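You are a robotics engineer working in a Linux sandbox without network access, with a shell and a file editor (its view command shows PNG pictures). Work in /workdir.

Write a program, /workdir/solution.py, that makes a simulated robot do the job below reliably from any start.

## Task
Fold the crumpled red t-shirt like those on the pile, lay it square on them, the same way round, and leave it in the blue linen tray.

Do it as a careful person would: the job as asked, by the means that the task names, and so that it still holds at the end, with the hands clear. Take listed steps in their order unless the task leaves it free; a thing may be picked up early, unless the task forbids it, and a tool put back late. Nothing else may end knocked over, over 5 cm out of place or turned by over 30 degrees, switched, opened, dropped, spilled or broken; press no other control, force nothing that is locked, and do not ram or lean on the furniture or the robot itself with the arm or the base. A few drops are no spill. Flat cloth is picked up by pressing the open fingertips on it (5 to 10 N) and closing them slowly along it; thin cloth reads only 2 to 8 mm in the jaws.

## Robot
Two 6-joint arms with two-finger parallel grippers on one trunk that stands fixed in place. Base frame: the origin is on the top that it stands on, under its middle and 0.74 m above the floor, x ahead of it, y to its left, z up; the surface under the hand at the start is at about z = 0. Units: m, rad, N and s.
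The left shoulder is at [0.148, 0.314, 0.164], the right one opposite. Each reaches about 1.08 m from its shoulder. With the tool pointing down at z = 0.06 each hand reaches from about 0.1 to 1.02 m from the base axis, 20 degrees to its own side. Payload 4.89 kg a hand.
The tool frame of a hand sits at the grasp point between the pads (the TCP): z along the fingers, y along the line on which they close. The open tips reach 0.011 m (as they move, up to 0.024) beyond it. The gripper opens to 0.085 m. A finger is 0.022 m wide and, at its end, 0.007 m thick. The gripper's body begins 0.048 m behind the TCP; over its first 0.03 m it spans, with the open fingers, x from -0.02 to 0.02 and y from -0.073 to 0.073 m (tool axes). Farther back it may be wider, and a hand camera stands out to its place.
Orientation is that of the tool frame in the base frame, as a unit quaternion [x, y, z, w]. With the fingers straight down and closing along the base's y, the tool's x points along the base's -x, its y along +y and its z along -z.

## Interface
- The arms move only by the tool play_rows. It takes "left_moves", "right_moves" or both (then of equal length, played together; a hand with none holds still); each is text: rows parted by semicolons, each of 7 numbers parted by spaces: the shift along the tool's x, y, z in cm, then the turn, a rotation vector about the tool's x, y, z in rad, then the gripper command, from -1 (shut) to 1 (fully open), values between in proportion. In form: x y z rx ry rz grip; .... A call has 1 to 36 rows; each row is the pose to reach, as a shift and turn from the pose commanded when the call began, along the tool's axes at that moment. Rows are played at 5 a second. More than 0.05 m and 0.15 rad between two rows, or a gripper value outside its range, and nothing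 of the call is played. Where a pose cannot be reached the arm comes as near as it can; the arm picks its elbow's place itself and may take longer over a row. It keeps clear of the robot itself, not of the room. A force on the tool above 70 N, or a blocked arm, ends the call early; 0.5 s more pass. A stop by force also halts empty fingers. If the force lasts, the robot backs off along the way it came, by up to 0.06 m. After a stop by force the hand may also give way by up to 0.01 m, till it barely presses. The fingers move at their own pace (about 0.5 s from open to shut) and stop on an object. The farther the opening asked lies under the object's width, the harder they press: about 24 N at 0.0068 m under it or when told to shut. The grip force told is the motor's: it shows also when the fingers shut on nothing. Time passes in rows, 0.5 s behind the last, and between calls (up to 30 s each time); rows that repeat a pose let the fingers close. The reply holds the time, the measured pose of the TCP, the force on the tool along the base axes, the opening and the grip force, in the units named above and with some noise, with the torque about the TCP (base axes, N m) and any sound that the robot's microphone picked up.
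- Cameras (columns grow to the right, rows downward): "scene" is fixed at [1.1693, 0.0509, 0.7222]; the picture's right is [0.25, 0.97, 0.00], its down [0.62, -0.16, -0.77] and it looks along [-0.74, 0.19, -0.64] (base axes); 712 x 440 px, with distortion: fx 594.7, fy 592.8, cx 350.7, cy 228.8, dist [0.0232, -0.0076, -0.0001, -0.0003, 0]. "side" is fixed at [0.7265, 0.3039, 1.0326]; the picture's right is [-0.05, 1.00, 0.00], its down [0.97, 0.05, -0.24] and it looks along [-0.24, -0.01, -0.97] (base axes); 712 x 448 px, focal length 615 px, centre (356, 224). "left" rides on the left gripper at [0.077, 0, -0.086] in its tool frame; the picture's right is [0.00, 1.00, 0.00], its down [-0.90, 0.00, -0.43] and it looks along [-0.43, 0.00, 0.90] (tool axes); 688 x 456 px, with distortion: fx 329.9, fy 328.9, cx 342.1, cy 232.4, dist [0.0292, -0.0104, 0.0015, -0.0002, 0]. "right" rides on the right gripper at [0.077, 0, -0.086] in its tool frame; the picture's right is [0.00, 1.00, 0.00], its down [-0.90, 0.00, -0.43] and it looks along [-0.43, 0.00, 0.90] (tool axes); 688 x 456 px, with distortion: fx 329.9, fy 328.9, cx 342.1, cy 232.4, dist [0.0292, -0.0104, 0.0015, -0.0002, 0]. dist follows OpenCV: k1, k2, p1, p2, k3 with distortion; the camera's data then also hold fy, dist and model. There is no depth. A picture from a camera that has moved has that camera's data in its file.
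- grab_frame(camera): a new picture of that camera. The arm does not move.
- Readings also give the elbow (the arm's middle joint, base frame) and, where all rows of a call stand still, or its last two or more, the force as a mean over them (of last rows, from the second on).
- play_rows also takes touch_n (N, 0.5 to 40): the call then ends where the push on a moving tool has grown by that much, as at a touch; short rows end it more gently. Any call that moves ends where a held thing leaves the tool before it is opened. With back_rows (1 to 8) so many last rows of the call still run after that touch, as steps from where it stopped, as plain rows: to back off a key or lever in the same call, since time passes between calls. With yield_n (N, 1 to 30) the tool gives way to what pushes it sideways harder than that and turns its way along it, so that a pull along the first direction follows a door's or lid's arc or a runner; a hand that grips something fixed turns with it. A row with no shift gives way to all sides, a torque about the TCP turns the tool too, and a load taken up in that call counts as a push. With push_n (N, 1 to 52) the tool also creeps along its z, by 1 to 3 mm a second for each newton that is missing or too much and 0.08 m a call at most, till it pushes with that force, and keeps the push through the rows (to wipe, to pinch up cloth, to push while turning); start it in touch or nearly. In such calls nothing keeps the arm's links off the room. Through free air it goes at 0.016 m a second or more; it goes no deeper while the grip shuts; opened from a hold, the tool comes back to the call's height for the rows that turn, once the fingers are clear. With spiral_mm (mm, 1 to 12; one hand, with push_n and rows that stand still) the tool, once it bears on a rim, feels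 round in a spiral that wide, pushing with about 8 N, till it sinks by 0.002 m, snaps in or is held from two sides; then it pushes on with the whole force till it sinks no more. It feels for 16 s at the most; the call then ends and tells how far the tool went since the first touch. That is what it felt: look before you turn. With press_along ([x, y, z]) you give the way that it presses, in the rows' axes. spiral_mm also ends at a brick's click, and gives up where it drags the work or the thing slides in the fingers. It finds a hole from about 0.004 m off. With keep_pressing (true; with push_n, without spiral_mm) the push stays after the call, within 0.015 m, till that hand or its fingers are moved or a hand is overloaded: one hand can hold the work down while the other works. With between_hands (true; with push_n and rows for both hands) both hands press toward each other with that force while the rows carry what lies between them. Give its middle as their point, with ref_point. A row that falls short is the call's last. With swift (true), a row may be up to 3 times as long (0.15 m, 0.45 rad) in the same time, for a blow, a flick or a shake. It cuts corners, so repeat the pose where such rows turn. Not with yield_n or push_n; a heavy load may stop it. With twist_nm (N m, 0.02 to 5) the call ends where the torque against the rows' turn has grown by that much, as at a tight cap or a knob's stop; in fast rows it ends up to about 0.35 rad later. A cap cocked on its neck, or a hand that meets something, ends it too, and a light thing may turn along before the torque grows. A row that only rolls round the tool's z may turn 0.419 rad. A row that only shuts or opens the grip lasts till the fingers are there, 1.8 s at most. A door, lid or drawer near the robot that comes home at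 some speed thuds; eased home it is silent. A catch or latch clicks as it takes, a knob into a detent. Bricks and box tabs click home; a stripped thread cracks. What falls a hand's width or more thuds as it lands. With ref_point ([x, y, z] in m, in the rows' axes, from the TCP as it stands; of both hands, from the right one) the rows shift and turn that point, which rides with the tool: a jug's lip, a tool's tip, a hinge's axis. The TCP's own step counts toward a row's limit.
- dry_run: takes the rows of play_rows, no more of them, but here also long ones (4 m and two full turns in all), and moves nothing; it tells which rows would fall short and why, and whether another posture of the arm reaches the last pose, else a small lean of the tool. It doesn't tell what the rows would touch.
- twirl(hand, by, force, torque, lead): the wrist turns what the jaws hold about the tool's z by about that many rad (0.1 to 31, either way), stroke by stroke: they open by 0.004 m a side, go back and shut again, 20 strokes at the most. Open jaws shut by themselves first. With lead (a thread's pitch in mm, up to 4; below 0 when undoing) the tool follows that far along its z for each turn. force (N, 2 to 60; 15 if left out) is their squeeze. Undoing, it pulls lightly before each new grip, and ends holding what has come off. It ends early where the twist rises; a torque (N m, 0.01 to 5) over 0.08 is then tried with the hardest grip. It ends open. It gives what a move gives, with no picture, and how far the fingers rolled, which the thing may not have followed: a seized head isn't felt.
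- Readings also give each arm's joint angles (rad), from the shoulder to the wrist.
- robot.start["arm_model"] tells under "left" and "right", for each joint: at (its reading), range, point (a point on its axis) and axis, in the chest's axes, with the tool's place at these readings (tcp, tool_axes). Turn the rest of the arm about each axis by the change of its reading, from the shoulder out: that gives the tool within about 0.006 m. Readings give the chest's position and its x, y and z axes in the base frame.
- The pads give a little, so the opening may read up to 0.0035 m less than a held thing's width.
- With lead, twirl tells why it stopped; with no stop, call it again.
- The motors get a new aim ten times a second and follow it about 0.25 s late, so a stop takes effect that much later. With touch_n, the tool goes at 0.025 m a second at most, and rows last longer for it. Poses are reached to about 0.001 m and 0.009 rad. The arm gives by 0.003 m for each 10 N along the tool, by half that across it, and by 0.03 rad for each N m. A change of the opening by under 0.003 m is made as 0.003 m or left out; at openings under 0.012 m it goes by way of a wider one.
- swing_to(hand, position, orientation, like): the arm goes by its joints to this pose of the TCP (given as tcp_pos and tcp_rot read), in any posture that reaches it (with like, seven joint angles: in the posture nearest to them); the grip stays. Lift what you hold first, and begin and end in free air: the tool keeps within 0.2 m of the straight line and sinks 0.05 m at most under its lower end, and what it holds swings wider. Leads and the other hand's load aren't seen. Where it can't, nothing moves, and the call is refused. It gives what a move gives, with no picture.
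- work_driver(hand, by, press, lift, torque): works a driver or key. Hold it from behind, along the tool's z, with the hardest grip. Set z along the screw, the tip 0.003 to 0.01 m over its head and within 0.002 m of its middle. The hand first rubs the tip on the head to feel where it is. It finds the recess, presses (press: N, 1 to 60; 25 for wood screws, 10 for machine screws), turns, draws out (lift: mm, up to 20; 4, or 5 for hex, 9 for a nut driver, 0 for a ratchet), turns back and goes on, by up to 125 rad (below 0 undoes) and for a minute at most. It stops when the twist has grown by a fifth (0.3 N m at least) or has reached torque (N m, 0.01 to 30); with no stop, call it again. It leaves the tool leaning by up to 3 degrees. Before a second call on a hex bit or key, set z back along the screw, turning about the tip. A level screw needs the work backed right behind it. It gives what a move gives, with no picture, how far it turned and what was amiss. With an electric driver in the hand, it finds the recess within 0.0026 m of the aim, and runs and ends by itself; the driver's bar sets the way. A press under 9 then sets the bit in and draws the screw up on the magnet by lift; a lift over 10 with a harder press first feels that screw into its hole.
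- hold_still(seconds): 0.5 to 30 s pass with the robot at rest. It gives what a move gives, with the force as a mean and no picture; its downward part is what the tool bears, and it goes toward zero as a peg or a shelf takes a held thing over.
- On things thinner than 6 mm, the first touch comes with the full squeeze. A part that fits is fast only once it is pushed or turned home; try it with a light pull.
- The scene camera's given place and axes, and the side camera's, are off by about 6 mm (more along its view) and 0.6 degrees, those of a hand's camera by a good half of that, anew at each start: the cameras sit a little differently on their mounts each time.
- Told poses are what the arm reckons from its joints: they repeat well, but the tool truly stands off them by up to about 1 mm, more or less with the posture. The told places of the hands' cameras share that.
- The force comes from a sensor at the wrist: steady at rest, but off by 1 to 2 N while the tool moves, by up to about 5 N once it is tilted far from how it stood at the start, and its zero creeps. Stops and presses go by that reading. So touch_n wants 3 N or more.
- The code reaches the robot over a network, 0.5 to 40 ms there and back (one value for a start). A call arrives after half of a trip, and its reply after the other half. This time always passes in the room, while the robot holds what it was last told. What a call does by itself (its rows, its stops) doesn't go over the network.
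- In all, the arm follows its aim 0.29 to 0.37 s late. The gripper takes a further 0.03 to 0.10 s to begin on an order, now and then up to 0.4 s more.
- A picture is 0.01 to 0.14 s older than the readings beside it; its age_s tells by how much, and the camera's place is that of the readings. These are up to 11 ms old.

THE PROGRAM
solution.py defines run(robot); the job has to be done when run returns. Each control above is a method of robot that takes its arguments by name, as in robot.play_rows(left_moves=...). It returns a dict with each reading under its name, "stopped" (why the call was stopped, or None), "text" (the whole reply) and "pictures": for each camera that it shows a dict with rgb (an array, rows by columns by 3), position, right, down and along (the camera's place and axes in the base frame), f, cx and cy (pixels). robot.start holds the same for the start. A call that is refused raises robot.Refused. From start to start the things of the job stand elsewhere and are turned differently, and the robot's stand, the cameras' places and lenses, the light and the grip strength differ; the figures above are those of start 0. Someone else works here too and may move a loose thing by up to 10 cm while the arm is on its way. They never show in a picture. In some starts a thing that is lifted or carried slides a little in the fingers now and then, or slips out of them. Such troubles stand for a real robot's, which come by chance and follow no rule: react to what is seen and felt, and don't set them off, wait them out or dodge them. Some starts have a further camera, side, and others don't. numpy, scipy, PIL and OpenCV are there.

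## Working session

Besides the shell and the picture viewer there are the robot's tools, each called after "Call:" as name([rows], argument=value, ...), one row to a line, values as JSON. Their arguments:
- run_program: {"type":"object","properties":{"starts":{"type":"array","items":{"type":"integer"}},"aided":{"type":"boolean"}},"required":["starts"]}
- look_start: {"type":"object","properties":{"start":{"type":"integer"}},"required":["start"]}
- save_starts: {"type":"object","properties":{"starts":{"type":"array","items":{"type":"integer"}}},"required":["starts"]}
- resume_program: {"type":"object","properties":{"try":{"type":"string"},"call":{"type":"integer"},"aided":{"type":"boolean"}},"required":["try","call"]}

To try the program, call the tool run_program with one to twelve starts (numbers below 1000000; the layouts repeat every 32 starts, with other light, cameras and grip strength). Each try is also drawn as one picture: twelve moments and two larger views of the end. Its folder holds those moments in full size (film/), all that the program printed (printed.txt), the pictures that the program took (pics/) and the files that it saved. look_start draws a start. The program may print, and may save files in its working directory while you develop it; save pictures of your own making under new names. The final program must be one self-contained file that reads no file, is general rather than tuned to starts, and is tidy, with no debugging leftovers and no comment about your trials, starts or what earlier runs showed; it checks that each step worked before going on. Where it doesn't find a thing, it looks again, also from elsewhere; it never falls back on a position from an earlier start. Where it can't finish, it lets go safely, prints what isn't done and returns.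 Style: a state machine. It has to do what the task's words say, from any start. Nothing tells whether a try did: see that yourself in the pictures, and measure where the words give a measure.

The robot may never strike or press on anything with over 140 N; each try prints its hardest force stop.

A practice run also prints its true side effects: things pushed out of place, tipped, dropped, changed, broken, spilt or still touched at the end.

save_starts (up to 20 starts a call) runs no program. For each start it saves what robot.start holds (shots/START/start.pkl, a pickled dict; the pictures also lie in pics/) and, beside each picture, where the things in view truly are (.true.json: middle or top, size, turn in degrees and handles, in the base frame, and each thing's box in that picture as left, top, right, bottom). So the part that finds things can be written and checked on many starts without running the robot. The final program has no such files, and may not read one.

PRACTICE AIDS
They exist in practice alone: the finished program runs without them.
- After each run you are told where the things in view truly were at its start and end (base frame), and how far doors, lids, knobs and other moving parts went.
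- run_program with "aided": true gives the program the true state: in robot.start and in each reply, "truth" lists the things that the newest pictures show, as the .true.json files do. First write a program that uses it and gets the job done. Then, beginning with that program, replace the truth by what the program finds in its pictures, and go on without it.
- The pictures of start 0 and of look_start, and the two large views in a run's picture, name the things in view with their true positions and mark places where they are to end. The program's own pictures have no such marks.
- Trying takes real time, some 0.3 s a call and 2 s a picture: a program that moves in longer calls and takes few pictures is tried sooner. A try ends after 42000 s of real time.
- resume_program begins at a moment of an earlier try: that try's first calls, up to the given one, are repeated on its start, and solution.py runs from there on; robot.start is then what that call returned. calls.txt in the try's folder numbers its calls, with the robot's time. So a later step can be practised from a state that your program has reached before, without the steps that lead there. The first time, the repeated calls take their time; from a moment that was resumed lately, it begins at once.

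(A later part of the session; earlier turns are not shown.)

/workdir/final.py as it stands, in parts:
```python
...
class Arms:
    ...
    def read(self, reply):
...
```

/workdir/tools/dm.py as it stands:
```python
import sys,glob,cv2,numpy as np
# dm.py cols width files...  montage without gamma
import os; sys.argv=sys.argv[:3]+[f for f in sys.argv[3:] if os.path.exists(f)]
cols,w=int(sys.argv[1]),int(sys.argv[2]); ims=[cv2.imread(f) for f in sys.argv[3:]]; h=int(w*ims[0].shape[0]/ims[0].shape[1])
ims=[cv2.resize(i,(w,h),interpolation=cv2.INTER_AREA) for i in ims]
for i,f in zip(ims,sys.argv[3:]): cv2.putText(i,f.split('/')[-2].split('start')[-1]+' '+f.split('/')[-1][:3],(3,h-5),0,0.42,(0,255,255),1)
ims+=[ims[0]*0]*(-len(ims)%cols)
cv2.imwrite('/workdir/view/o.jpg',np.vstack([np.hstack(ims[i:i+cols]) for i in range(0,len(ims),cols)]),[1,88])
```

View /workdir/view/o.jpg

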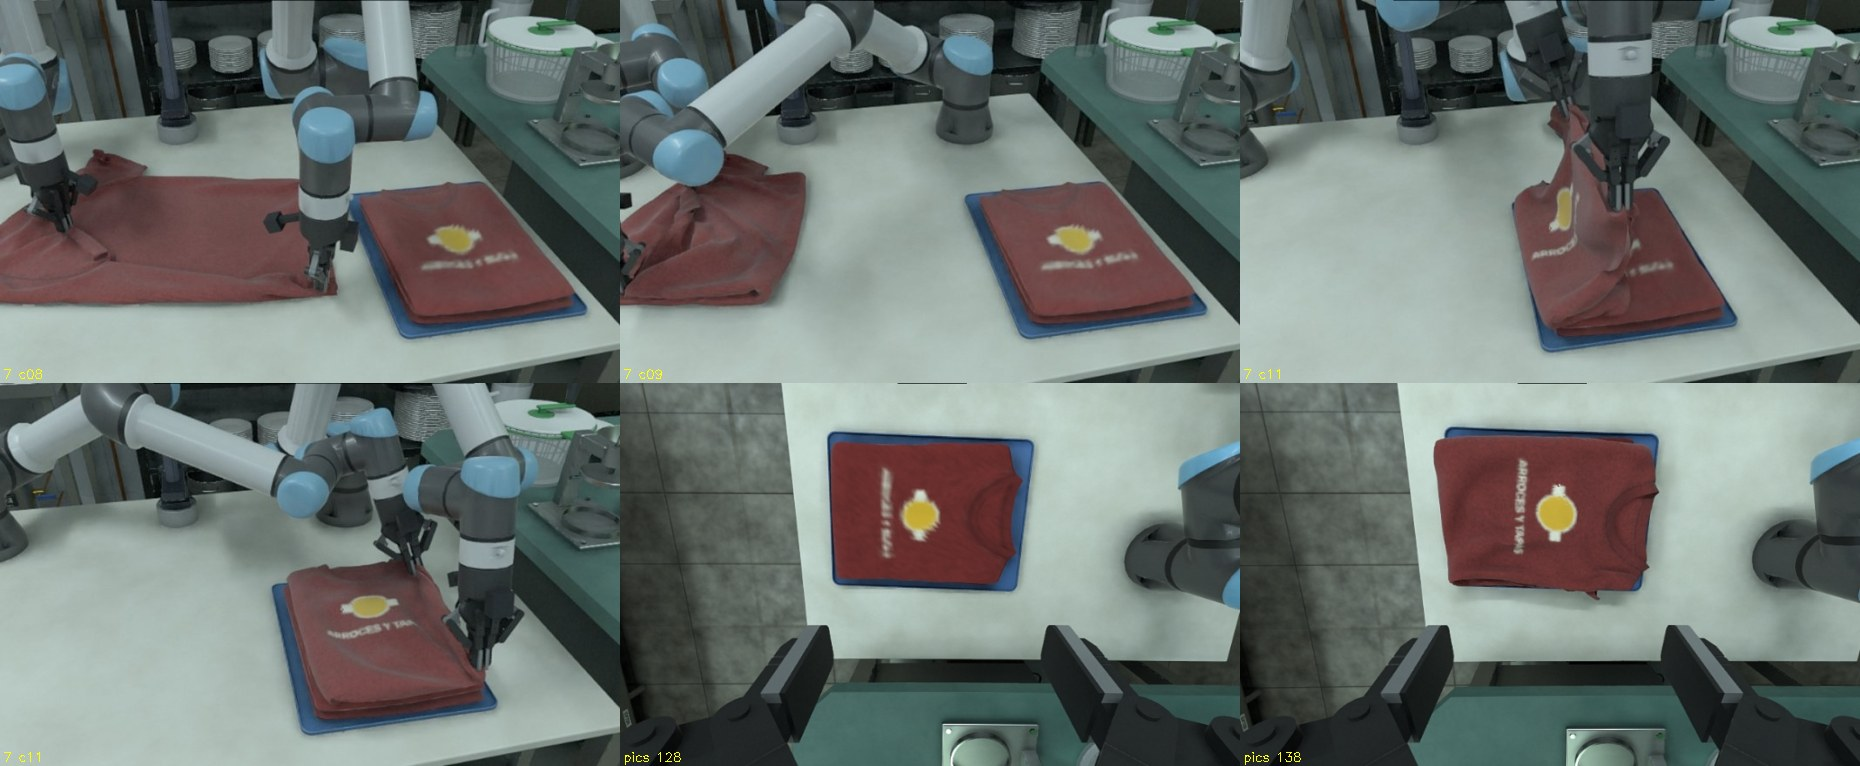

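```bash
cd /workdir; sed -n '/STATE fetch_tray/,$p' runs/008_start1/log.txt | cut -c8-330 | sed 's/| \[0.4.., -0.4.*g0.08..//' | grep -v "truth"; rm -f view/o.jpg; python3 tools/dm.py 4 470 runs/008_start1/d0[6-9]*.jpg runs/008_start1/d1*.jpg runs/008_start0/d0[5789]*.jpg runs/008_start0/d1*.jpg runs/008_start0/c06[2-9]*.jpg
```

```text
t=157.7 #73 STATE fetch_tray
t=160.4 #74   play  | [0.582, 0.598, 0.52] F[0.2, -0.8, 0.0] g0.0851 
t=160.4 #75   tray (0.581,0.541,179.8) seen 1.00
t=162.6 #76   play  | [0.602, 0.699, 0.085] F[-0.3, -0.4, 0.2] g0.0851 
t=166.0 #77   play touch_n | [0.601, 0.712, 0.025] F[0.0, -1.2, 0.0] g0.0851  STOP stopped in row 4 (left hand): the force on the tool changed by as much as was as
t=167.5 #78   play  | [0.601, 0.671, 0.138] F[0.1, -0.3, -0.7] g0.0851 
t=169.0 #79   play  | [0.581, 0.596, 0.518] F[0.4, -0.7, 0.0] g0.0851 
t=169.0 #80   tray (0.581,0.541,-0.0) seen 1.00
t=171.2 #81   play  | [0.598, 0.694, 0.084] F[-0.1, -0.7, 0.0] g0.0851 
t=174.6 #82   play touch_n | [0.601, 0.712, 0.025] F[-0.2, -1.0, 0.7] g0.0851  STOP stopped in row 4 (left hand): the force on the tool changed by as much as was as
t=176.3 #83   play  | [0.6, 0.671, 0.138] F[0.0, -0.4, -0.7] g0.0851 
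t=177.8 #84   play  | [0.582, 0.597, 0.52] F[0.0, -0.8, 0.1] g0.0851 
t=177.8 #85   tray (0.580,0.539,-0.0) seen 1.00
t=179.9 #86   play  | [0.6, 0.694, 0.084] F[-0.2, -0.6, 0.1] g0.0851 
t=183.4 #87   play touch_n | [0.6, 0.711, 0.024] F[0.2, -0.4, 0.3] g0.0851  STOP stopped in row 4 (left hand): the force on the tool changed by as much as was as
t=184.9 #88   play  | [0.6, 0.67, 0.137] F[-0.1, -0.3, -0.6] g0.0851 
t=187.2 #89   play  | [0.581, 0.595, 0.519] F[0.0, -0.6, 0.2] g0.0851 
t=187.2 #90   tray (0.581,0.541,-0.1) seen 1.00
t=189.4 #91   play  | [0.603, 0.699, 0.086] F[0.1, -0.3, 0.0] g0.0851 
t=192.9 #92   play touch_n | [0.601, 0.713, 0.025] F[0.3, -0.1, 0.1] g0.0851  STOP stopped in row 4 (left hand): the force on the tool changed by as much as was as
t=194.3 #93   play  | [0.6, 0.671, 0.138] F[0.1, -0.1, -0.6] g0.0851 
t=195.9 #94   play  | [0.58, 0.597, 0.52] F[0.2, -1.2, 0.2] g0.0851 
t=195.9 #95   tray (0.580,0.541,180.0) seen 1.00
t=199.0 #96   play  | [0.6, 0.696, 0.084] F[-0.1, -0.4, 0.0] g0.0851 
t=202.4 #97   play touch_n | [0.6, 0.712, 0.025] F[0.2, -1.1, 0.8] g0.0851  STOP stopped in row 4 (left hand): the force on the tool changed by as much as was as
t=204.1 #98   play  | [0.601, 0.671, 0.138] F[0.1, -0.2, -0.2] g0.0851 
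t=204.1 #98 TROUBLE fetch_tray the tray does not go where it is pushed
t=204.1 #98 STATE recover
t=204.1 #98 END
```

View /workdir/view/o.jpg

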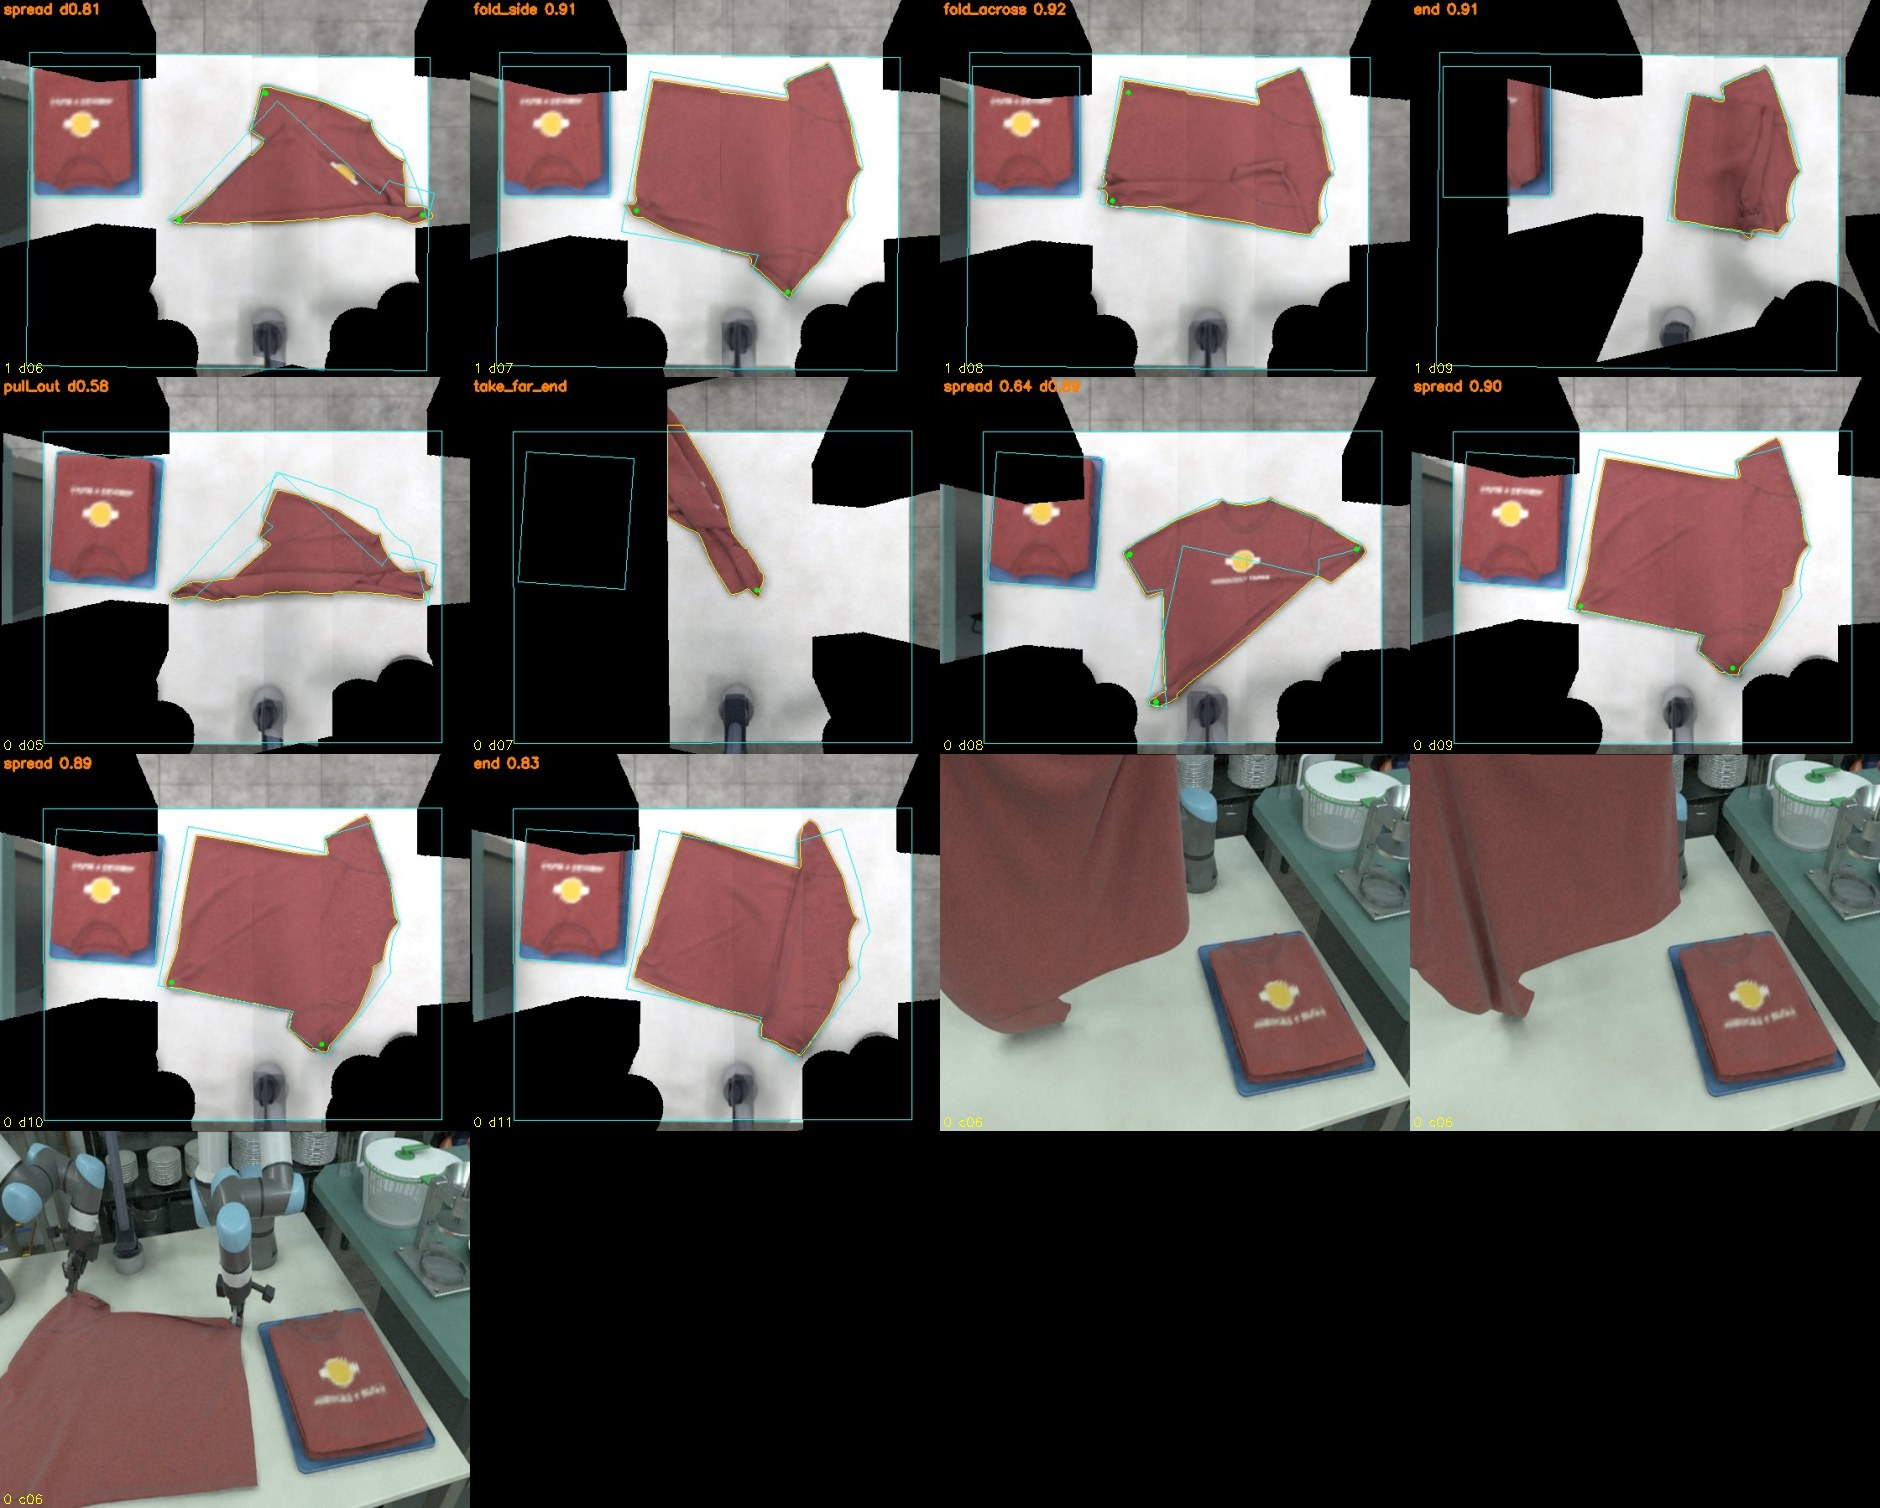

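```bash
cd /workdir; python3 - <<'E'
import re,numpy as np,glob
np.set_printoptions(precision=3,suppress=True,linewidth=200)
for f in sorted(glob.glob('runs/008*/log.txt')):
    L=open(f).read().split('\n')
    for i,l in enumerate(L):
        m=re.search(r'#(\d+) +truth open ([\d.]+) neck (\[.*?\]) own (\[\[.*\]\]) top ([\d.]+)',l)
        if m and float(m[2])>0.8:
            n=np.array(eval(m[3]))[:2]; o=np.array(eval(m[4]))[:,:2]; h1,h2,t1,t2=o; d=np.linalg.norm
            u=(t1-t2)/d(t1-t2); v=np.array([u[1],-u[0]]); mid=(t1+t2)/2; v*=np.sign((n-mid)@v)
            print(f[5:16],m[1],m[2],'top',m[5],'hem',round(d(h1-h2),3),'tips',round(d(t1-t2),3),'neck',np.array([(n-mid)@v,(n-mid)@u]),'h1',np.array([(h1-mid)@v,(h1-mid)@u]),'h2',np.array([(h2-mid)@v,(h2-mid)@u]),[x.split('#')[1][3:].strip() for x in L[i:i+8] if 'shortfall' in x][:1])
E
sed -n '/STATE fold_side/,/STATE fetch/p' runs/008_start1/log.txt | cut -c8-205 | grep -v "cloth area"; tail -30 runs/008_start7/log.txt | cut -c1-18 | tr '\n' ' '; rm -f view/o.jpg; python3 tools/dm.py 3 620 runs/008_start1/c05[89]*.jpg runs/008_start1/c06*.jpg runs/008_start1/pics/*_left.png | true; python3 tools/dm.py 3 620 runs/008_start1/c06*.jpg $(ls runs/008_start1/pics/*_right.png | tail -3) $(ls runs/008_start22/pics/*_right.png | tail -1)
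```

```text
008_start0/ 69 0.91 top 0.033 hem 0.449 tips 0.69 neck [ 0.112 -0.005] h1 [-0.514 -0.249] h2 [-0.514  0.2  ] ['shortfall 0.046']
008_start0/ 87 0.86 top 0.033 hem 0.454 tips 0.684 neck [ 0.12  -0.005] h1 [-0.52  -0.145] h2 [-0.409  0.295] []
008_start1/ 56 0.91 top 0.033 hem 0.379 tips 0.697 neck [ 0.119 -0.005] h1 [-0.529 -0.175] h2 [-0.523  0.204] ['shortfall 0.018']
008_start22 44 0.9 top 0.032 hem 0.409 tips 0.644 neck [0.106 0.027] h1 [-0.524 -0.166] h2 [-0.497  0.243] ['shortfall 0.057']
008_start22 56 0.95 top 0.023 hem 0.453 tips 0.679 neck [0.121 0.008] h1 [-0.541 -0.201] h2 [-0.502  0.25 ] ['shortfall 0.025']
008_start7/ 66 0.82 top 0.042 hem 0.281 tips 0.603 neck [0.07  0.043] h1 [-0.505 -0.086] h2 [-0.52   0.195] []
008_start7/ 78 0.89 top 0.037 hem 0.401 tips 0.667 neck [ 0.117 -0.014] h1 [-0.52  -0.228] h2 [-0.524  0.172] ['shortfall 0.022']
t=119.0 #57 STATE fold_side
t=126.6 #58   play  | [0.35, 0.305, 0.026] F[-0.5, -0.9, 3.5] g0.0425 | [0.107, -0.14, 0.026] F[-0.6, -1.7, 8.4] g0.0432
t=132.9 #59   play push_n | [0.351, 0.304, 0.028] F[1.5, -0.4, 7.0] g0.0065 | [0.108, -0.139, 0.029] F[0.8, -1.1, 8.7] g0.0049
t=136.5 #60   play  | [0.405, 0.298, 0.031] F[0.3, -0.5, 1.6] g0.0059 | [0.476, -0.209, 0.031] F[-0.6, -0.3, 3.0] g0.0049
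t=139.3 #62   play  | [0.405, 0.298, 0.141] F[0.4, -0.7, -0.5] g0.0432 | [0.478, -0.21, 0.14] F[0.3, -0.4, -0.3] g0.0428
t=139.3 #62 STATE fold_across
t=142.4 #63   play  | [0.463, 0.188, 0.579] F[0.1, -0.6, -0.4] g0.0851 | [0.463, -0.264, 0.579] F[0.0, -0.3, 0.1] g0.0851
t=142.4 #64     truth open 0.72 neck [0.386, -0.332, 0.002] own [[0.407, 0.333, 0.031], [0.727, 0.259, 0.002], [0.757, -0.286, 0.001], [0.491, -0.22, 0.027]] top 0.043
t=142.4 #65   match (0.506,0.301,260.9) iou 0.916
t=142.4 #65   edge from [0.55, -0.065] way (1, 0): 0.101
t=142.4 #65   edge from [0.55, 0.065] way (1, 0): 0.111
t=142.4 #65   edge from [0.05, 0.0] way (0, -1): 0.146
t=142.4 #65   edge from [0.12, -0.126] way (-1, 0): 0.103
t=142.4 #65   edge from [0.12, 0.2] way (-1, 0): 0.109
t=146.5 #66   play  | [0.697, 0.238, 0.025] F[0.0, -0.1, 2.6] g0.0425 | [0.376, 0.285, 0.026] F[0.2, -0.2, 0.6] g0.0432
t=149.4 #67   play push_n | [0.697, 0.238, 0.027] F[0.4, -2.2, 6.5] g0.0029 | [0.377, 0.285, 0.027] F[1.1, -0.3, 7.7] g0.0036
t=152.9 #68   play  | [0.621, -0.265, 0.034] F[0.0, 0.8, 2.9] g0.0029 | [0.303, -0.215, 0.038] F[-0.3, 1.1, 4.2] g0.0036
t=155.4 #70   play  | [0.621, -0.265, 0.143] F[0.3, -0.8, -0.2] g0.0428 | [0.303, -0.215, 0.146] F[-0.3, 0.1, -0.2] g0.0425
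t=155.4 #70 STATE measure
t=157.7 #71   play  | [0.508, -0.009, 0.449] F[0.5, -0.6, 0.0] g0.0851 | [0.509, -0.382, 0.45] F[-0.3, -0.2, 0.3] g0.0848
t=157.7 #72     truth open 0.4 neck [0.393, -0.326, 0.002] own [[0.33, -0.191, 0.062], [0.65, -0.248, 0.016], [0.759, -0.271, 0.001], [0.496, -0.21, 0.019]] top 0.062
t=157.7 #73   match (0.502,0.310,261.3) iou 0.915
t=157.7 #73   edge from [0.55, -0.065] way (1, 0): 0.101
t=157.7 #73   edge from [0.55, 0.065] way (1, 0): 0.115
t=157.7 #73   edge from [0.45, -0.1] way (-1, 0): 0.134
t=157.7 #73   edge from [0.45, 0.1] way (-1, 0): 0.139
t=157.7 #73   edge from [0.58, 0.0] way (0, -1): 0.129
t=157.7 #73   edge from [0.354, 0.0] way (0, -1): 0.139
t=157.7 #73 STATE fetch_tray
 6616s t=216.4 #10  6618s t=216.4 #10  6629s t=218.5 #10  6650s t=222.0 #10  6685s t=226.1 #10  6699s t=228.5 #10  6701s t=228.5 #10  6701s t=228.5 #10  6701s t=228.5 #10  6746s t=232.2 #10  6834s t=234.1 #10  7163s t=242.8 #11  7328s t=246.0 #11  7444s t=248.8 #11  7444s t=248.8 #11  7457s t=251.5 #11  7459s t=251.5 #11  7459s t=251.5 #11  7464s t=252.4 #11  7465s t=252.4 #11  7477s t=254.6 #11  7479s t=254.6 #12  7497s t=257.8 #12  7517s t=261.3 #12  7632s t=264.7 #12  7644s t=267.1 #12  7646s t=267.1 #12  7646s t=267.1 #12  7646s t=267.1 #12  7646s t=267.1 #12 
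```

View /workdir/view/o.jpg

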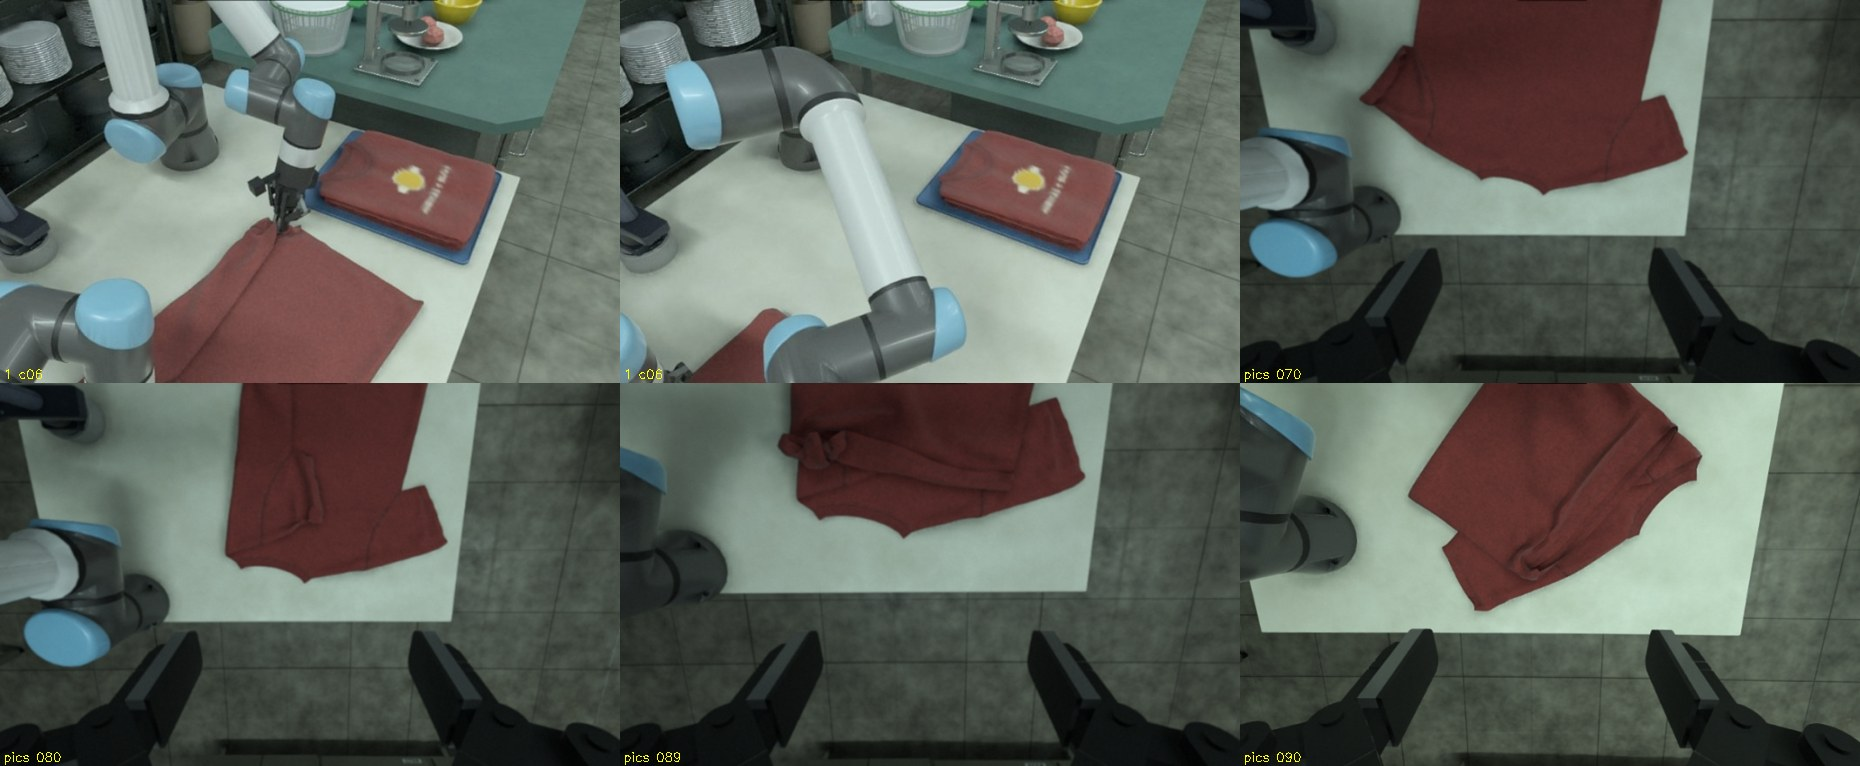

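```bash
cd /workdir; ls; wc -l src/*.py; cat src/a_arms.py
```

```text
build.sh
devsol.py
exp
final.py
pics
real.sh
runs
shots
sim
solution.py
src
start0
tools
view
  415 src/a_arms.py
  336 src/b_eyes.py
  704 src/c_job.py
  104 src/dev.py
 1559 total
"""Fold the crumpled red t-shirt and lay it square on the pile in the linen tray.

The shirt is spread by holding it at two corners and drawing it over the table until it lies flat
on its face. One side is folded in and the hem is brought up to the shoulders. Lifted by the folded
side, it is then let down on the pile in a zigzag that tucks the other side under. Every state
begins with a look, and whatever goes wrong leads back to spreading.
"""
import copy
import itertools
import math
from collections import namedtuple

import cv2
import numpy as np
from scipy.optimize import minimize
from scipy.spatial.transform import Rotation

PI = math.pi


class Trouble(Exception):
    """A step did not do what it should."""


class NoWay(Trouble):
    """The arms cannot make a move."""


# ---------------------------------------------------------------- plane geometry

def unit(angle):
    return np.stack([np.cos(angle), np.sin(angle)], -1)


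def bearing(vector):
    return np.arctan2(vector[..., 1], vector[..., 0])


def length(vector):
    return np.linalg.norm(vector, axis=-1)


def wrap(angle, middle=0.0):
    return (angle - middle + PI) % (2 * PI) - PI + middle


class Frame:
    """A place and heading on the table, or an array of them."""

    def __init__(self, origin, angle):
        self.origin, self.angle = np.asarray(origin, float), angle
        self.x, self.y = unit(angle), unit(angle + PI / 2)

    def world(self, points):
        points = np.asarray(points, float)
        return self.origin + points[..., :1] * self.x + points[..., 1:2] * self.y

    def local(self, points):
        offset = np.asarray(points, float)[..., :2] - self.origin
        return np.stack([(offset * self.x).sum(-1), (offset * self.y).sum(-1)], -1)

    def moved(self, shift):
        return Frame(self.world(shift), self.angle)


def outside_box(points, half):
    """Signed distance from a box that is centred on the origin."""
    excess = np.abs(points) - half
    return length(np.maximum(excess, 0)) + np.minimum(excess.max(-1), 0)


# ---------------------------------------------------------------- the things of the job

TRAY_HALF = np.array([0.195, 0.16])
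TRAY_RIM = 0.009
PILE_HALF = np.array([0.186, 0.143])
PILE_TOP = 0.043
COUNTER_TOP, CLUTTER_TOP = 0.125, 0.4


def off_robot(points):
    """How far points on the table are from the feet of the robot's mast and arms."""
    return np.min([length(points) - 0.05] + [length(points - base[:2]) - 0.08 for base in BASES.values()], 0)


class Room:
    """What the arms have to keep clear of. The tray's x points away from the collars."""

    def __init__(self, cameras):
        self.cameras = np.array(cameras).reshape(-1, 3)
        self.table = self.table_half = self.tray = None
        self.slack = 0.0

    def for_pushing(self):
        """The same room for a hand that has to touch the tray and come close to the counter."""
        room = copy.copy(self)
        room.tray, room.slack = None, 0.035
        return room

    def on_table(self, points):
        return -outside_box(self.table.local(points), self.table_half)

    def off_tray(self, points):
        return outside_box(self.tray.local(points), TRAY_HALF)

    def off_counter(self, points):
        """How far points are from the table's left edge, where a counter adjoins."""
        return self.table_half[1] - self.table.local(points)[..., 1]

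    def free(self, points):
        """How far points lie inside the bare part of the table."""
        return np.min([self.on_table(points), self.off_tray(points), off_robot(points)], 0)

    def clearance(self, centres, radii):
        x, y, z = np.moveaxis(centres, -1, 0)
        gaps = [z, np.hypot(x + 0.1 * z, y) - 0.045]
        gaps += [length(centres - camera) - 0.07 for camera in self.cameras]
        if self.tray is not None:
            gaps.append(np.hypot(np.maximum(self.off_tray(centres) + 0.012, 0), np.maximum(z - PILE_TOP, 0)))
        if self.table is not None:
            beside = self.off_counter(centres)
            gaps += [np.maximum(beside + self.slack, z - COUNTER_TOP), np.maximum(beside + 0.08, z - CLUTTER_TOP)]
        return np.min(gaps, 0) - radii


# ---------------------------------------------------------------- the arms

HANDS = ("left", "right")
OTHER = {"left": "right", "right": "left"}
BASES = {"left": np.array([0.06, 0.42, 0.164]), "right": np.array([0.06, -0.42, 0.164])}
UP = np.array([0.0, 0.0, 1.0])
DOWN = Rotation.from_quat([0, 1, 0, 0])
FINGERTIP = 0.022
OPEN, AJAR, SHUT = 1.0, 0.0, -1.0

# A pose is the fingertips' place, the hand's heading, its lean along and across that, and the grip.
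YAW, PITCH, ROLL, GRIP = 3, 4, 5, 6
ANY_LEAN = np.array([lean for lean in itertools.product(np.arange(-4, 5) * 0.3, repeat=2)
                     if math.hypot(*lean) < 1.3])
BOTH_TIPS_DOWN = np.array([(pitch, 0.0) for pitch in np.arange(-5, 6) * 0.2])

Aim = namedtuple("Aim", "point yaw grip leans", defaults=[ANY_LEAN])
Step = namedtuple("Step", "speed aims pause", defaults=[0.0])
Leg = namedtuple("Leg", "poses seconds")

GRIPPER = np.array([[0, 0, -0.07], [0, 0.045, -0.05], [0, -0.045, -0.05], [0.077, 0, -0.09],
                    [0, 0.02, -0.005], [0, -0.02, -0.005]])
RADII = np.repeat([0.075, 0.06, 0.065, 0.048, 0.046, 0.035, 0.028, 0.016], [2, 6, 2, 10, 6, 1, 3, 2])
MOVING = slice(5, -2)


def attitude(poses):
    zero = np.zeros(len(poses))
    turn = Rotation.from_rotvec(np.c_[zero, zero, poses[:, YAW]])
    return turn * Rotation.from_rotvec(np.c_[poses[:, ROLL], -poses[:, PITCH], zero]) * DOWN


def arm_shape(hand, poses):
    """Centres of the spheres that cover the arm, and its leeway at each of its limits (1 is ample)."""
    axes = attitude(poses).as_matrix()
    along, base, inward = axes[:, :, 2], BASES[hand], 1 if hand == "right" else -1
    tcp = poses[:, :3] - FINGERTIP * along - base
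    wrist = tcp - 0.242 * along
    radius = np.maximum(length(wrist[:, :2]), 0.134)
    azimuth = bearing(wrist) - inward * np.arcsin(0.1333 / radius)
    ahead = np.c_[unit(azimuth), 0 * azimuth]
    normal = np.cross(UP, ahead)
    link = np.cross(along, normal)
    spread = length(link)
    link /= spread[:, None] + 1e-9
    offset = inward * normal
    forearm = wrist - 0.0997 * link - 0.1333 * offset
    span = length(forearm)
    bend = np.arccos(np.clip((span ** 2 - 0.425 ** 2 - 0.3922 ** 2) / (2 * 0.425 * 0.3922), -1, 1))
    lift = (np.arctan2((forearm * ahead).sum(1), forearm[:, 2])
            - np.arctan2(0.3922 * np.sin(bend), 0.425 + 0.3922 * np.cos(bend)))
    elbow = 0.425 * (np.sin(lift)[:, None] * ahead + np.cos(lift)[:, None] * UP)
    roll = wrap(np.arctan2((axes[:, :, 1] * link).sum(1), -(axes[:, :, 0] * link).sum(1)), azimuth - poses[:, YAW])
    links = [(0 * offset - 0.1 * UP, 0 * offset, 2), (0.138 * offset, elbow + 0.138 * offset, 6),
             (elbow + 0.07 * offset, elbow, 2), (0.85 * elbow + 0.15 * forearm, forearm, 7),
             (forearm + 0.045 * offset, forearm + 0.133 * offset, 3), (wrist - 0.05 * link, wrist, 2),
             (wrist + 0.04 * along, wrist + 0.15 * along, 4)]
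    centres = [np.linspace(start, end, count, axis=1) for start, end, count in links]
    centres.append(tcp[:, None] + GRIPPER @ axes.transpose(0, 2, 1))
    centres = np.concatenate(centres, 1)
    itself = length(centres[:, -10:, None] - centres[:, None, :6]) - RADII[-10:, None] - RADII[:6]
    leeway = [(0.808 - span) / 0.04, (span - 0.2) / 0.06, (radius - 0.235) / 0.04, (spread - 0.3) / 0.2,
              (2.9 - np.abs(roll)) / 0.4, (itself.min((1, 2)) - 0.03) / 0.04]
    return centres + base, np.stack(leeway, 1)


def arm_gaps(left, right):
    """The least gap between every one of some shapes of the left arm and of the right one."""
    a, b = (shapes.reshape(-1, 3).astype(np.float32) for shapes in (left, right))
    distance = np.sqrt(np.maximum((a * a).sum(1)[:, None] + (b * b).sum(1) - 2 * a @ b.T, 0))
    distance = distance.reshape(len(left), len(RADII), len(right), len(RADII))
    return ((distance - RADII.astype(np.float32)).min(3) - RADII[:, None]).min(1)


def strain(leeway):
    return np.where(leeway < 0, np.inf, 2 * np.clip(1 - leeway, 0, 1) ** 2)


def cheapest(costs, changes):
    """Dynamic programming over a chain of choices; changes holds one matrix for each axis of a cost."""
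    totals = [costs[0]]
    for cost, change in zip(costs[1:], changes):
        total = totals[-1]
        for matrix in change:
            total = (total[..., None] + matrix.reshape(len(matrix), *[1] * (total.ndim - 1), -1)).min(0)
        totals.append(total + cost)
    picks = [np.unravel_index(totals[-1].argmin(), totals[-1].shape)]
    for total, change in zip(totals[-2::-1], changes[::-1]):
        total = total + sum(np.ix_(*[matrix[:, k] for matrix, k in zip(change, picks[-1])]))
        picks.append(np.unravel_index(total.argmin(), total.shape))
    return totals[-1].min(), picks[::-1]


class Course:
    """The leans open to one hand along a chain of aims."""

    def __init__(self, hand, aims, room, extra):
        poses = [np.c_[np.tile([*aim.point, aim.yaw], (len(aim.leans), 1)), aim.leans,
                       np.full(len(aim.leans), aim.grip)] for aim in aims]
        stacked = np.vstack(poses)
        shapes, leeway = arm_shape(hand, stacked)
        gap = room.clearance(shapes[:, MOVING], RADII[MOVING]).min(1)
        cost = strain(leeway).sum(1) + 0.3 * strain(gap / 0.015) + 0.5 * length(stacked[:, PITCH:GRIP]) ** 2
        cost[0] = extra
        cuts = np.cumsum([len(p) for p in poses])[:-1]
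        keep = [np.isfinite(c) for c in np.split(cost, cuts)]
        self.cost = np.inf
        if all(k.any() for k in keep):
            self.poses, self.shapes, self.costs = ([part[k] for part, k in zip(np.split(whole, cuts), keep)]
                                                   for whole in (stacked, shapes, cost))
            self.changes = [0.25 * length(a[:, None, PITCH:GRIP] - b[:, PITCH:GRIP]) ** 2
                            / (length(a[0, :3] - b[0, :3]) + 0.003) for a, b in zip(self.poses, self.poses[1:])]
            self.cost = cheapest(self.costs, [[c] for c in self.changes])[0]


class Arms:
    """Plans and plays moves of both hands."""

    def __init__(self, robot, room):
        self.robot, self.room = robot, room
        self.pose, self.holding = {}, set()
        self.read(robot.start)

    def read(self, reply):
        self.reply = reply
        for hand in HANDS:
            turn = Rotation.from_quat(reply[hand + "_tcp_rot"])
            point = np.array(reply[hand + "_tcp_pos"]) + turn.apply(FINGERTIP * UP)
            _, _, z, w = (turn * DOWN.inv()).as_quat()
            last = self.pose.get(hand, [0, 0, 0, bearing(point - BASES[hand]), 0, 0, OPEN])
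            yaw = wrap(2 * math.atan2(z, w), last[YAW])
            roll, pitch, _ = (Rotation.from_rotvec(-yaw * UP) * turn * DOWN.inv()).as_rotvec()
            self.pose[hand] = np.array([*point, yaw, -pitch, roll, last[GRIP]])

    def point(self, hand):
        return self.pose[hand][:3].copy()

    def gap(self, hand):
        return self.reply[hand + "_finger_gap"]

    def backward(self, hand, distance):
        return attitude(self.pose[hand][None]).apply(-distance * UP)[0]

    def here(self, hand, shift=(0, 0, 0), grip=None):
        pose = self.pose[hand]
        return Aim(pose[:3] + shift, pose[YAW], pose[GRIP] if grip is None else grip, pose[None, PITCH:GRIP])

    def plan(self, *legs, twists=(0.0,), period=PI, loose=(), room=None):
        """Chooses the leans for legs of steps and returns the cost and the legs to follow.

        A hand that holds nothing, or is named as loose, may have one of the twists and any number of
        periods added to its yaws. The others keep the twist that they have toward their first aim.
        """
        steps = [step for leg in legs for step in leg]
        ends = {}
        for hand in HANDS:
            pose = self.pose[hand]
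            ends[hand] = [Aim(pose[:3], pose[YAW], pose[GRIP], pose[None, PITCH:GRIP])]
            for step in steps:
                ends[hand].append(step.aims.get(hand, ends[hand][-1]))
        counts = [max(math.ceil(max(length(np.subtract(aims[k + 1].point, aims[k].point)) / 0.14,
                                    3 if k == 0 else abs(aims[k + 1].yaw - aims[k].yaw) / 0.6, 1))
                      for aims in ends.values()) for k in range(len(steps))]
        bound = self.holding - set(loose)
        options = [self.courses(hand, ends[hand], counts, twists, period, hand in bound, room or self.room)
                   for hand in HANDS]
        best = (np.inf,)
        for left, right in sorted(itertools.product(*options), key=lambda pair: pair[0].cost + pair[1].cost)[:12]:
            if left.cost + right.cost > best[0] - 1:
                break
            costs = [a[:, None] + b + 2 * strain((arm_gaps(p, q) - 0.01) / 0.05) if k else a[:, None] + b
                     for k, (a, b, p, q) in enumerate(zip(left.costs, right.costs, left.shapes, right.shapes))]
            cost, picks = cheapest(costs, list(zip(left.changes, right.changes)))
            if cost < best[0]:
                best = cost, np.array([[p[i], q[j]] for p, q, (i, j) in zip(left.poses, right.poses, picks)])
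        if len(best) == 1:
            raise NoWay("the arms cannot make the move")
        return best[0], self.timed(best[1], legs, counts)

    @staticmethod
    def courses(hand, ends, counts, twists, period, bound, room):
        moved = [aim is not ends[0] for aim in ends]
        if not any(moved):
            turns = [(0.0, 0.0)]
        else:
            first = ends[moved.index(True)]
            if bound:
                turns = [(ends[0].yaw - first.yaw, 0.0)]
            else:
                middle = bearing(np.asarray(first.point) - BASES[hand])
                turns = [(twist + k * period, 2 * abs(twist) + 0.3 * abs(first.yaw + twist + k * period - ends[0].yaw))
                         for twist in twists for k in range(-4, 5)
                         if abs(first.yaw + twist + k * period - middle) < 3.2]
        found = []
        for turn, extra in turns:
            turned = [aim._replace(yaw=aim.yaw + turn * flag) for aim, flag in zip(ends, moved)]
            chain = turned[:1]
            for a, b, count in zip(turned, turned[1:], counts):
                far = length(np.subtract(a.point, b.point)) > 0.06 or abs(a.yaw - b.yaw) > 0.3
                for share in np.arange(1, count) / count:
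                    point, yaw = (np.multiply(p, 1 - share) + np.multiply(q, share) for p, q in zip(a[:2], b[:2]))
                    chain.append(Aim(point, yaw, b.grip, np.vstack([ANY_LEAN] * int(far) + [a.leans[:1], b.leans])))
                chain.append(b)
            found.append(Course(hand, chain, room, extra))
        return [course for course in found if course.cost < np.inf]

    @staticmethod
    def timed(nodes, legs, counts):
        done, counts, result = 0, iter(counts), []
        for leg in legs:
            poses, seconds = [nodes[done]], [0.0]
            for step in leg:
                for _ in range(next(counts)):
                    done += 1
                    change = nodes[done] - poses[-1]
                    turn = length(change[:, YAW:GRIP]).max()
                    seconds.append(max(length(change[:, :3]).max() / step.speed, turn / 1.4, 0.01))
                    poses.append(nodes[done])
                if step.pause:
                    poses.append(poses[-1])
                    seconds.append(step.pause)
            result.append(Leg(np.array(poses), np.cumsum(seconds)))
        return result

    def follow(self, leg, **options):
        count = math.ceil(leg.seconds[-1] / 0.2)
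        times = np.arange(1, count + 1) / count * leg.seconds[-1]
        nodes = np.array([[self.pose[hand] for hand in HANDS], *leg.poses[1:]]).reshape(len(leg.poses), -1)
        rows = np.array([np.interp(times, leg.seconds, column) for column in nodes.T]).T.reshape(count, 2, -1)
        shapes = [arm_shape(hand, rows[:, k])[0] for k, hand in enumerate(HANDS)]
        if np.diag(arm_gaps(*shapes)).min() < -0.005:
            raise NoWay("the arms would meet")
        for first in range(0, count, 36):
            stopped = self.play({hand: rows[first:first + 36, k] for k, hand in enumerate(HANDS)}, **options)
            if stopped:
                return stopped
        if max(length(self.point(hand) - rows[-1, k, :3]) for k, hand in enumerate(HANDS)) > 0.02:
            raise Trouble("an arm fell short")
        return None

    def go(self, *steps, **options):
        self.follow(self.plan(steps, **options)[1][0])

    def play(self, rows, **options):
        """Plays rows of poses for some hands; returns why a touch ended them, if one did."""
        for hand, poses in rows.items():
            poses = np.vstack([self.pose[hand], poses])
            turns = attitude(poses)
            tcp = poses[:, :3] - turns.apply(FINGERTIP * UP)
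            back = turns[0].inv()
            table = np.c_[100 * back.apply(tcp - tcp[0]), (back * turns).as_rotvec(), poses[:, GRIP].clip(-1, 1)]
            options[hand + "_moves"] = "; ".join(" ".join(f"{v:.4f}" for v in row) for row in table[1:])
            if length(np.diff(tcp, axis=0)).max() > 0.049 or (turns[:-1].inv() * turns[1:]).magnitude().max() > 0.145:
                options["swift"] = True
        try:
            reply = self.robot.play_rows(**options)
        except self.robot.Refused as refusal:
            raise NoWay(f"a move was refused: {refusal}") from refusal
        for hand, poses in rows.items():
            self.pose[hand] = poses[-1]
        self.read(reply)
        lost = {hand for hand in self.holding if self.gap(hand) < 0.0012}
        self.holding -= lost
        if lost:
            raise Trouble("the cloth slipped out of the " + " and the ".join(sorted(lost)) + " hand")
        if reply["stopped"] and ("touch_n" not in options or "limit" in reply["stopped"]):
            raise Trouble(reply["stopped"])
        return reply["stopped"]

    def still(self, hands, grips, rises=0.0):
        """Rows that work the fingers and at most raise the hands a little."""
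        rows = {hand: np.tile(self.pose[hand], (len(grips), 1)) for hand in hands}
        for poses in rows.values():
            poses[:, GRIP] = grips
            poses[:, 2] += rises
        return rows

    def pinch(self, hands):
        """Presses the open fingertips on the cloth and closes them."""
        grip = self.pose[hands[0]][GRIP]
        self.play(self.still(hands, [grip] * 3 + [SHUT]), push_n=7)
        caught = {hand for hand in hands if self.gap(hand) > 0.0014}
        self.holding |= caught
        if len(caught) < len(hands):
            raise Trouble("a pinch caught no cloth")

    def release(self, hands=HANDS, rise=0.11):
        """Opens the fingers and raises them clear."""
        self.holding -= set(hands)
        self.play(self.still(hands, [AJAR] * 5, rise * np.array([0, 0.04, 0.27, 0.64, 1])))
```

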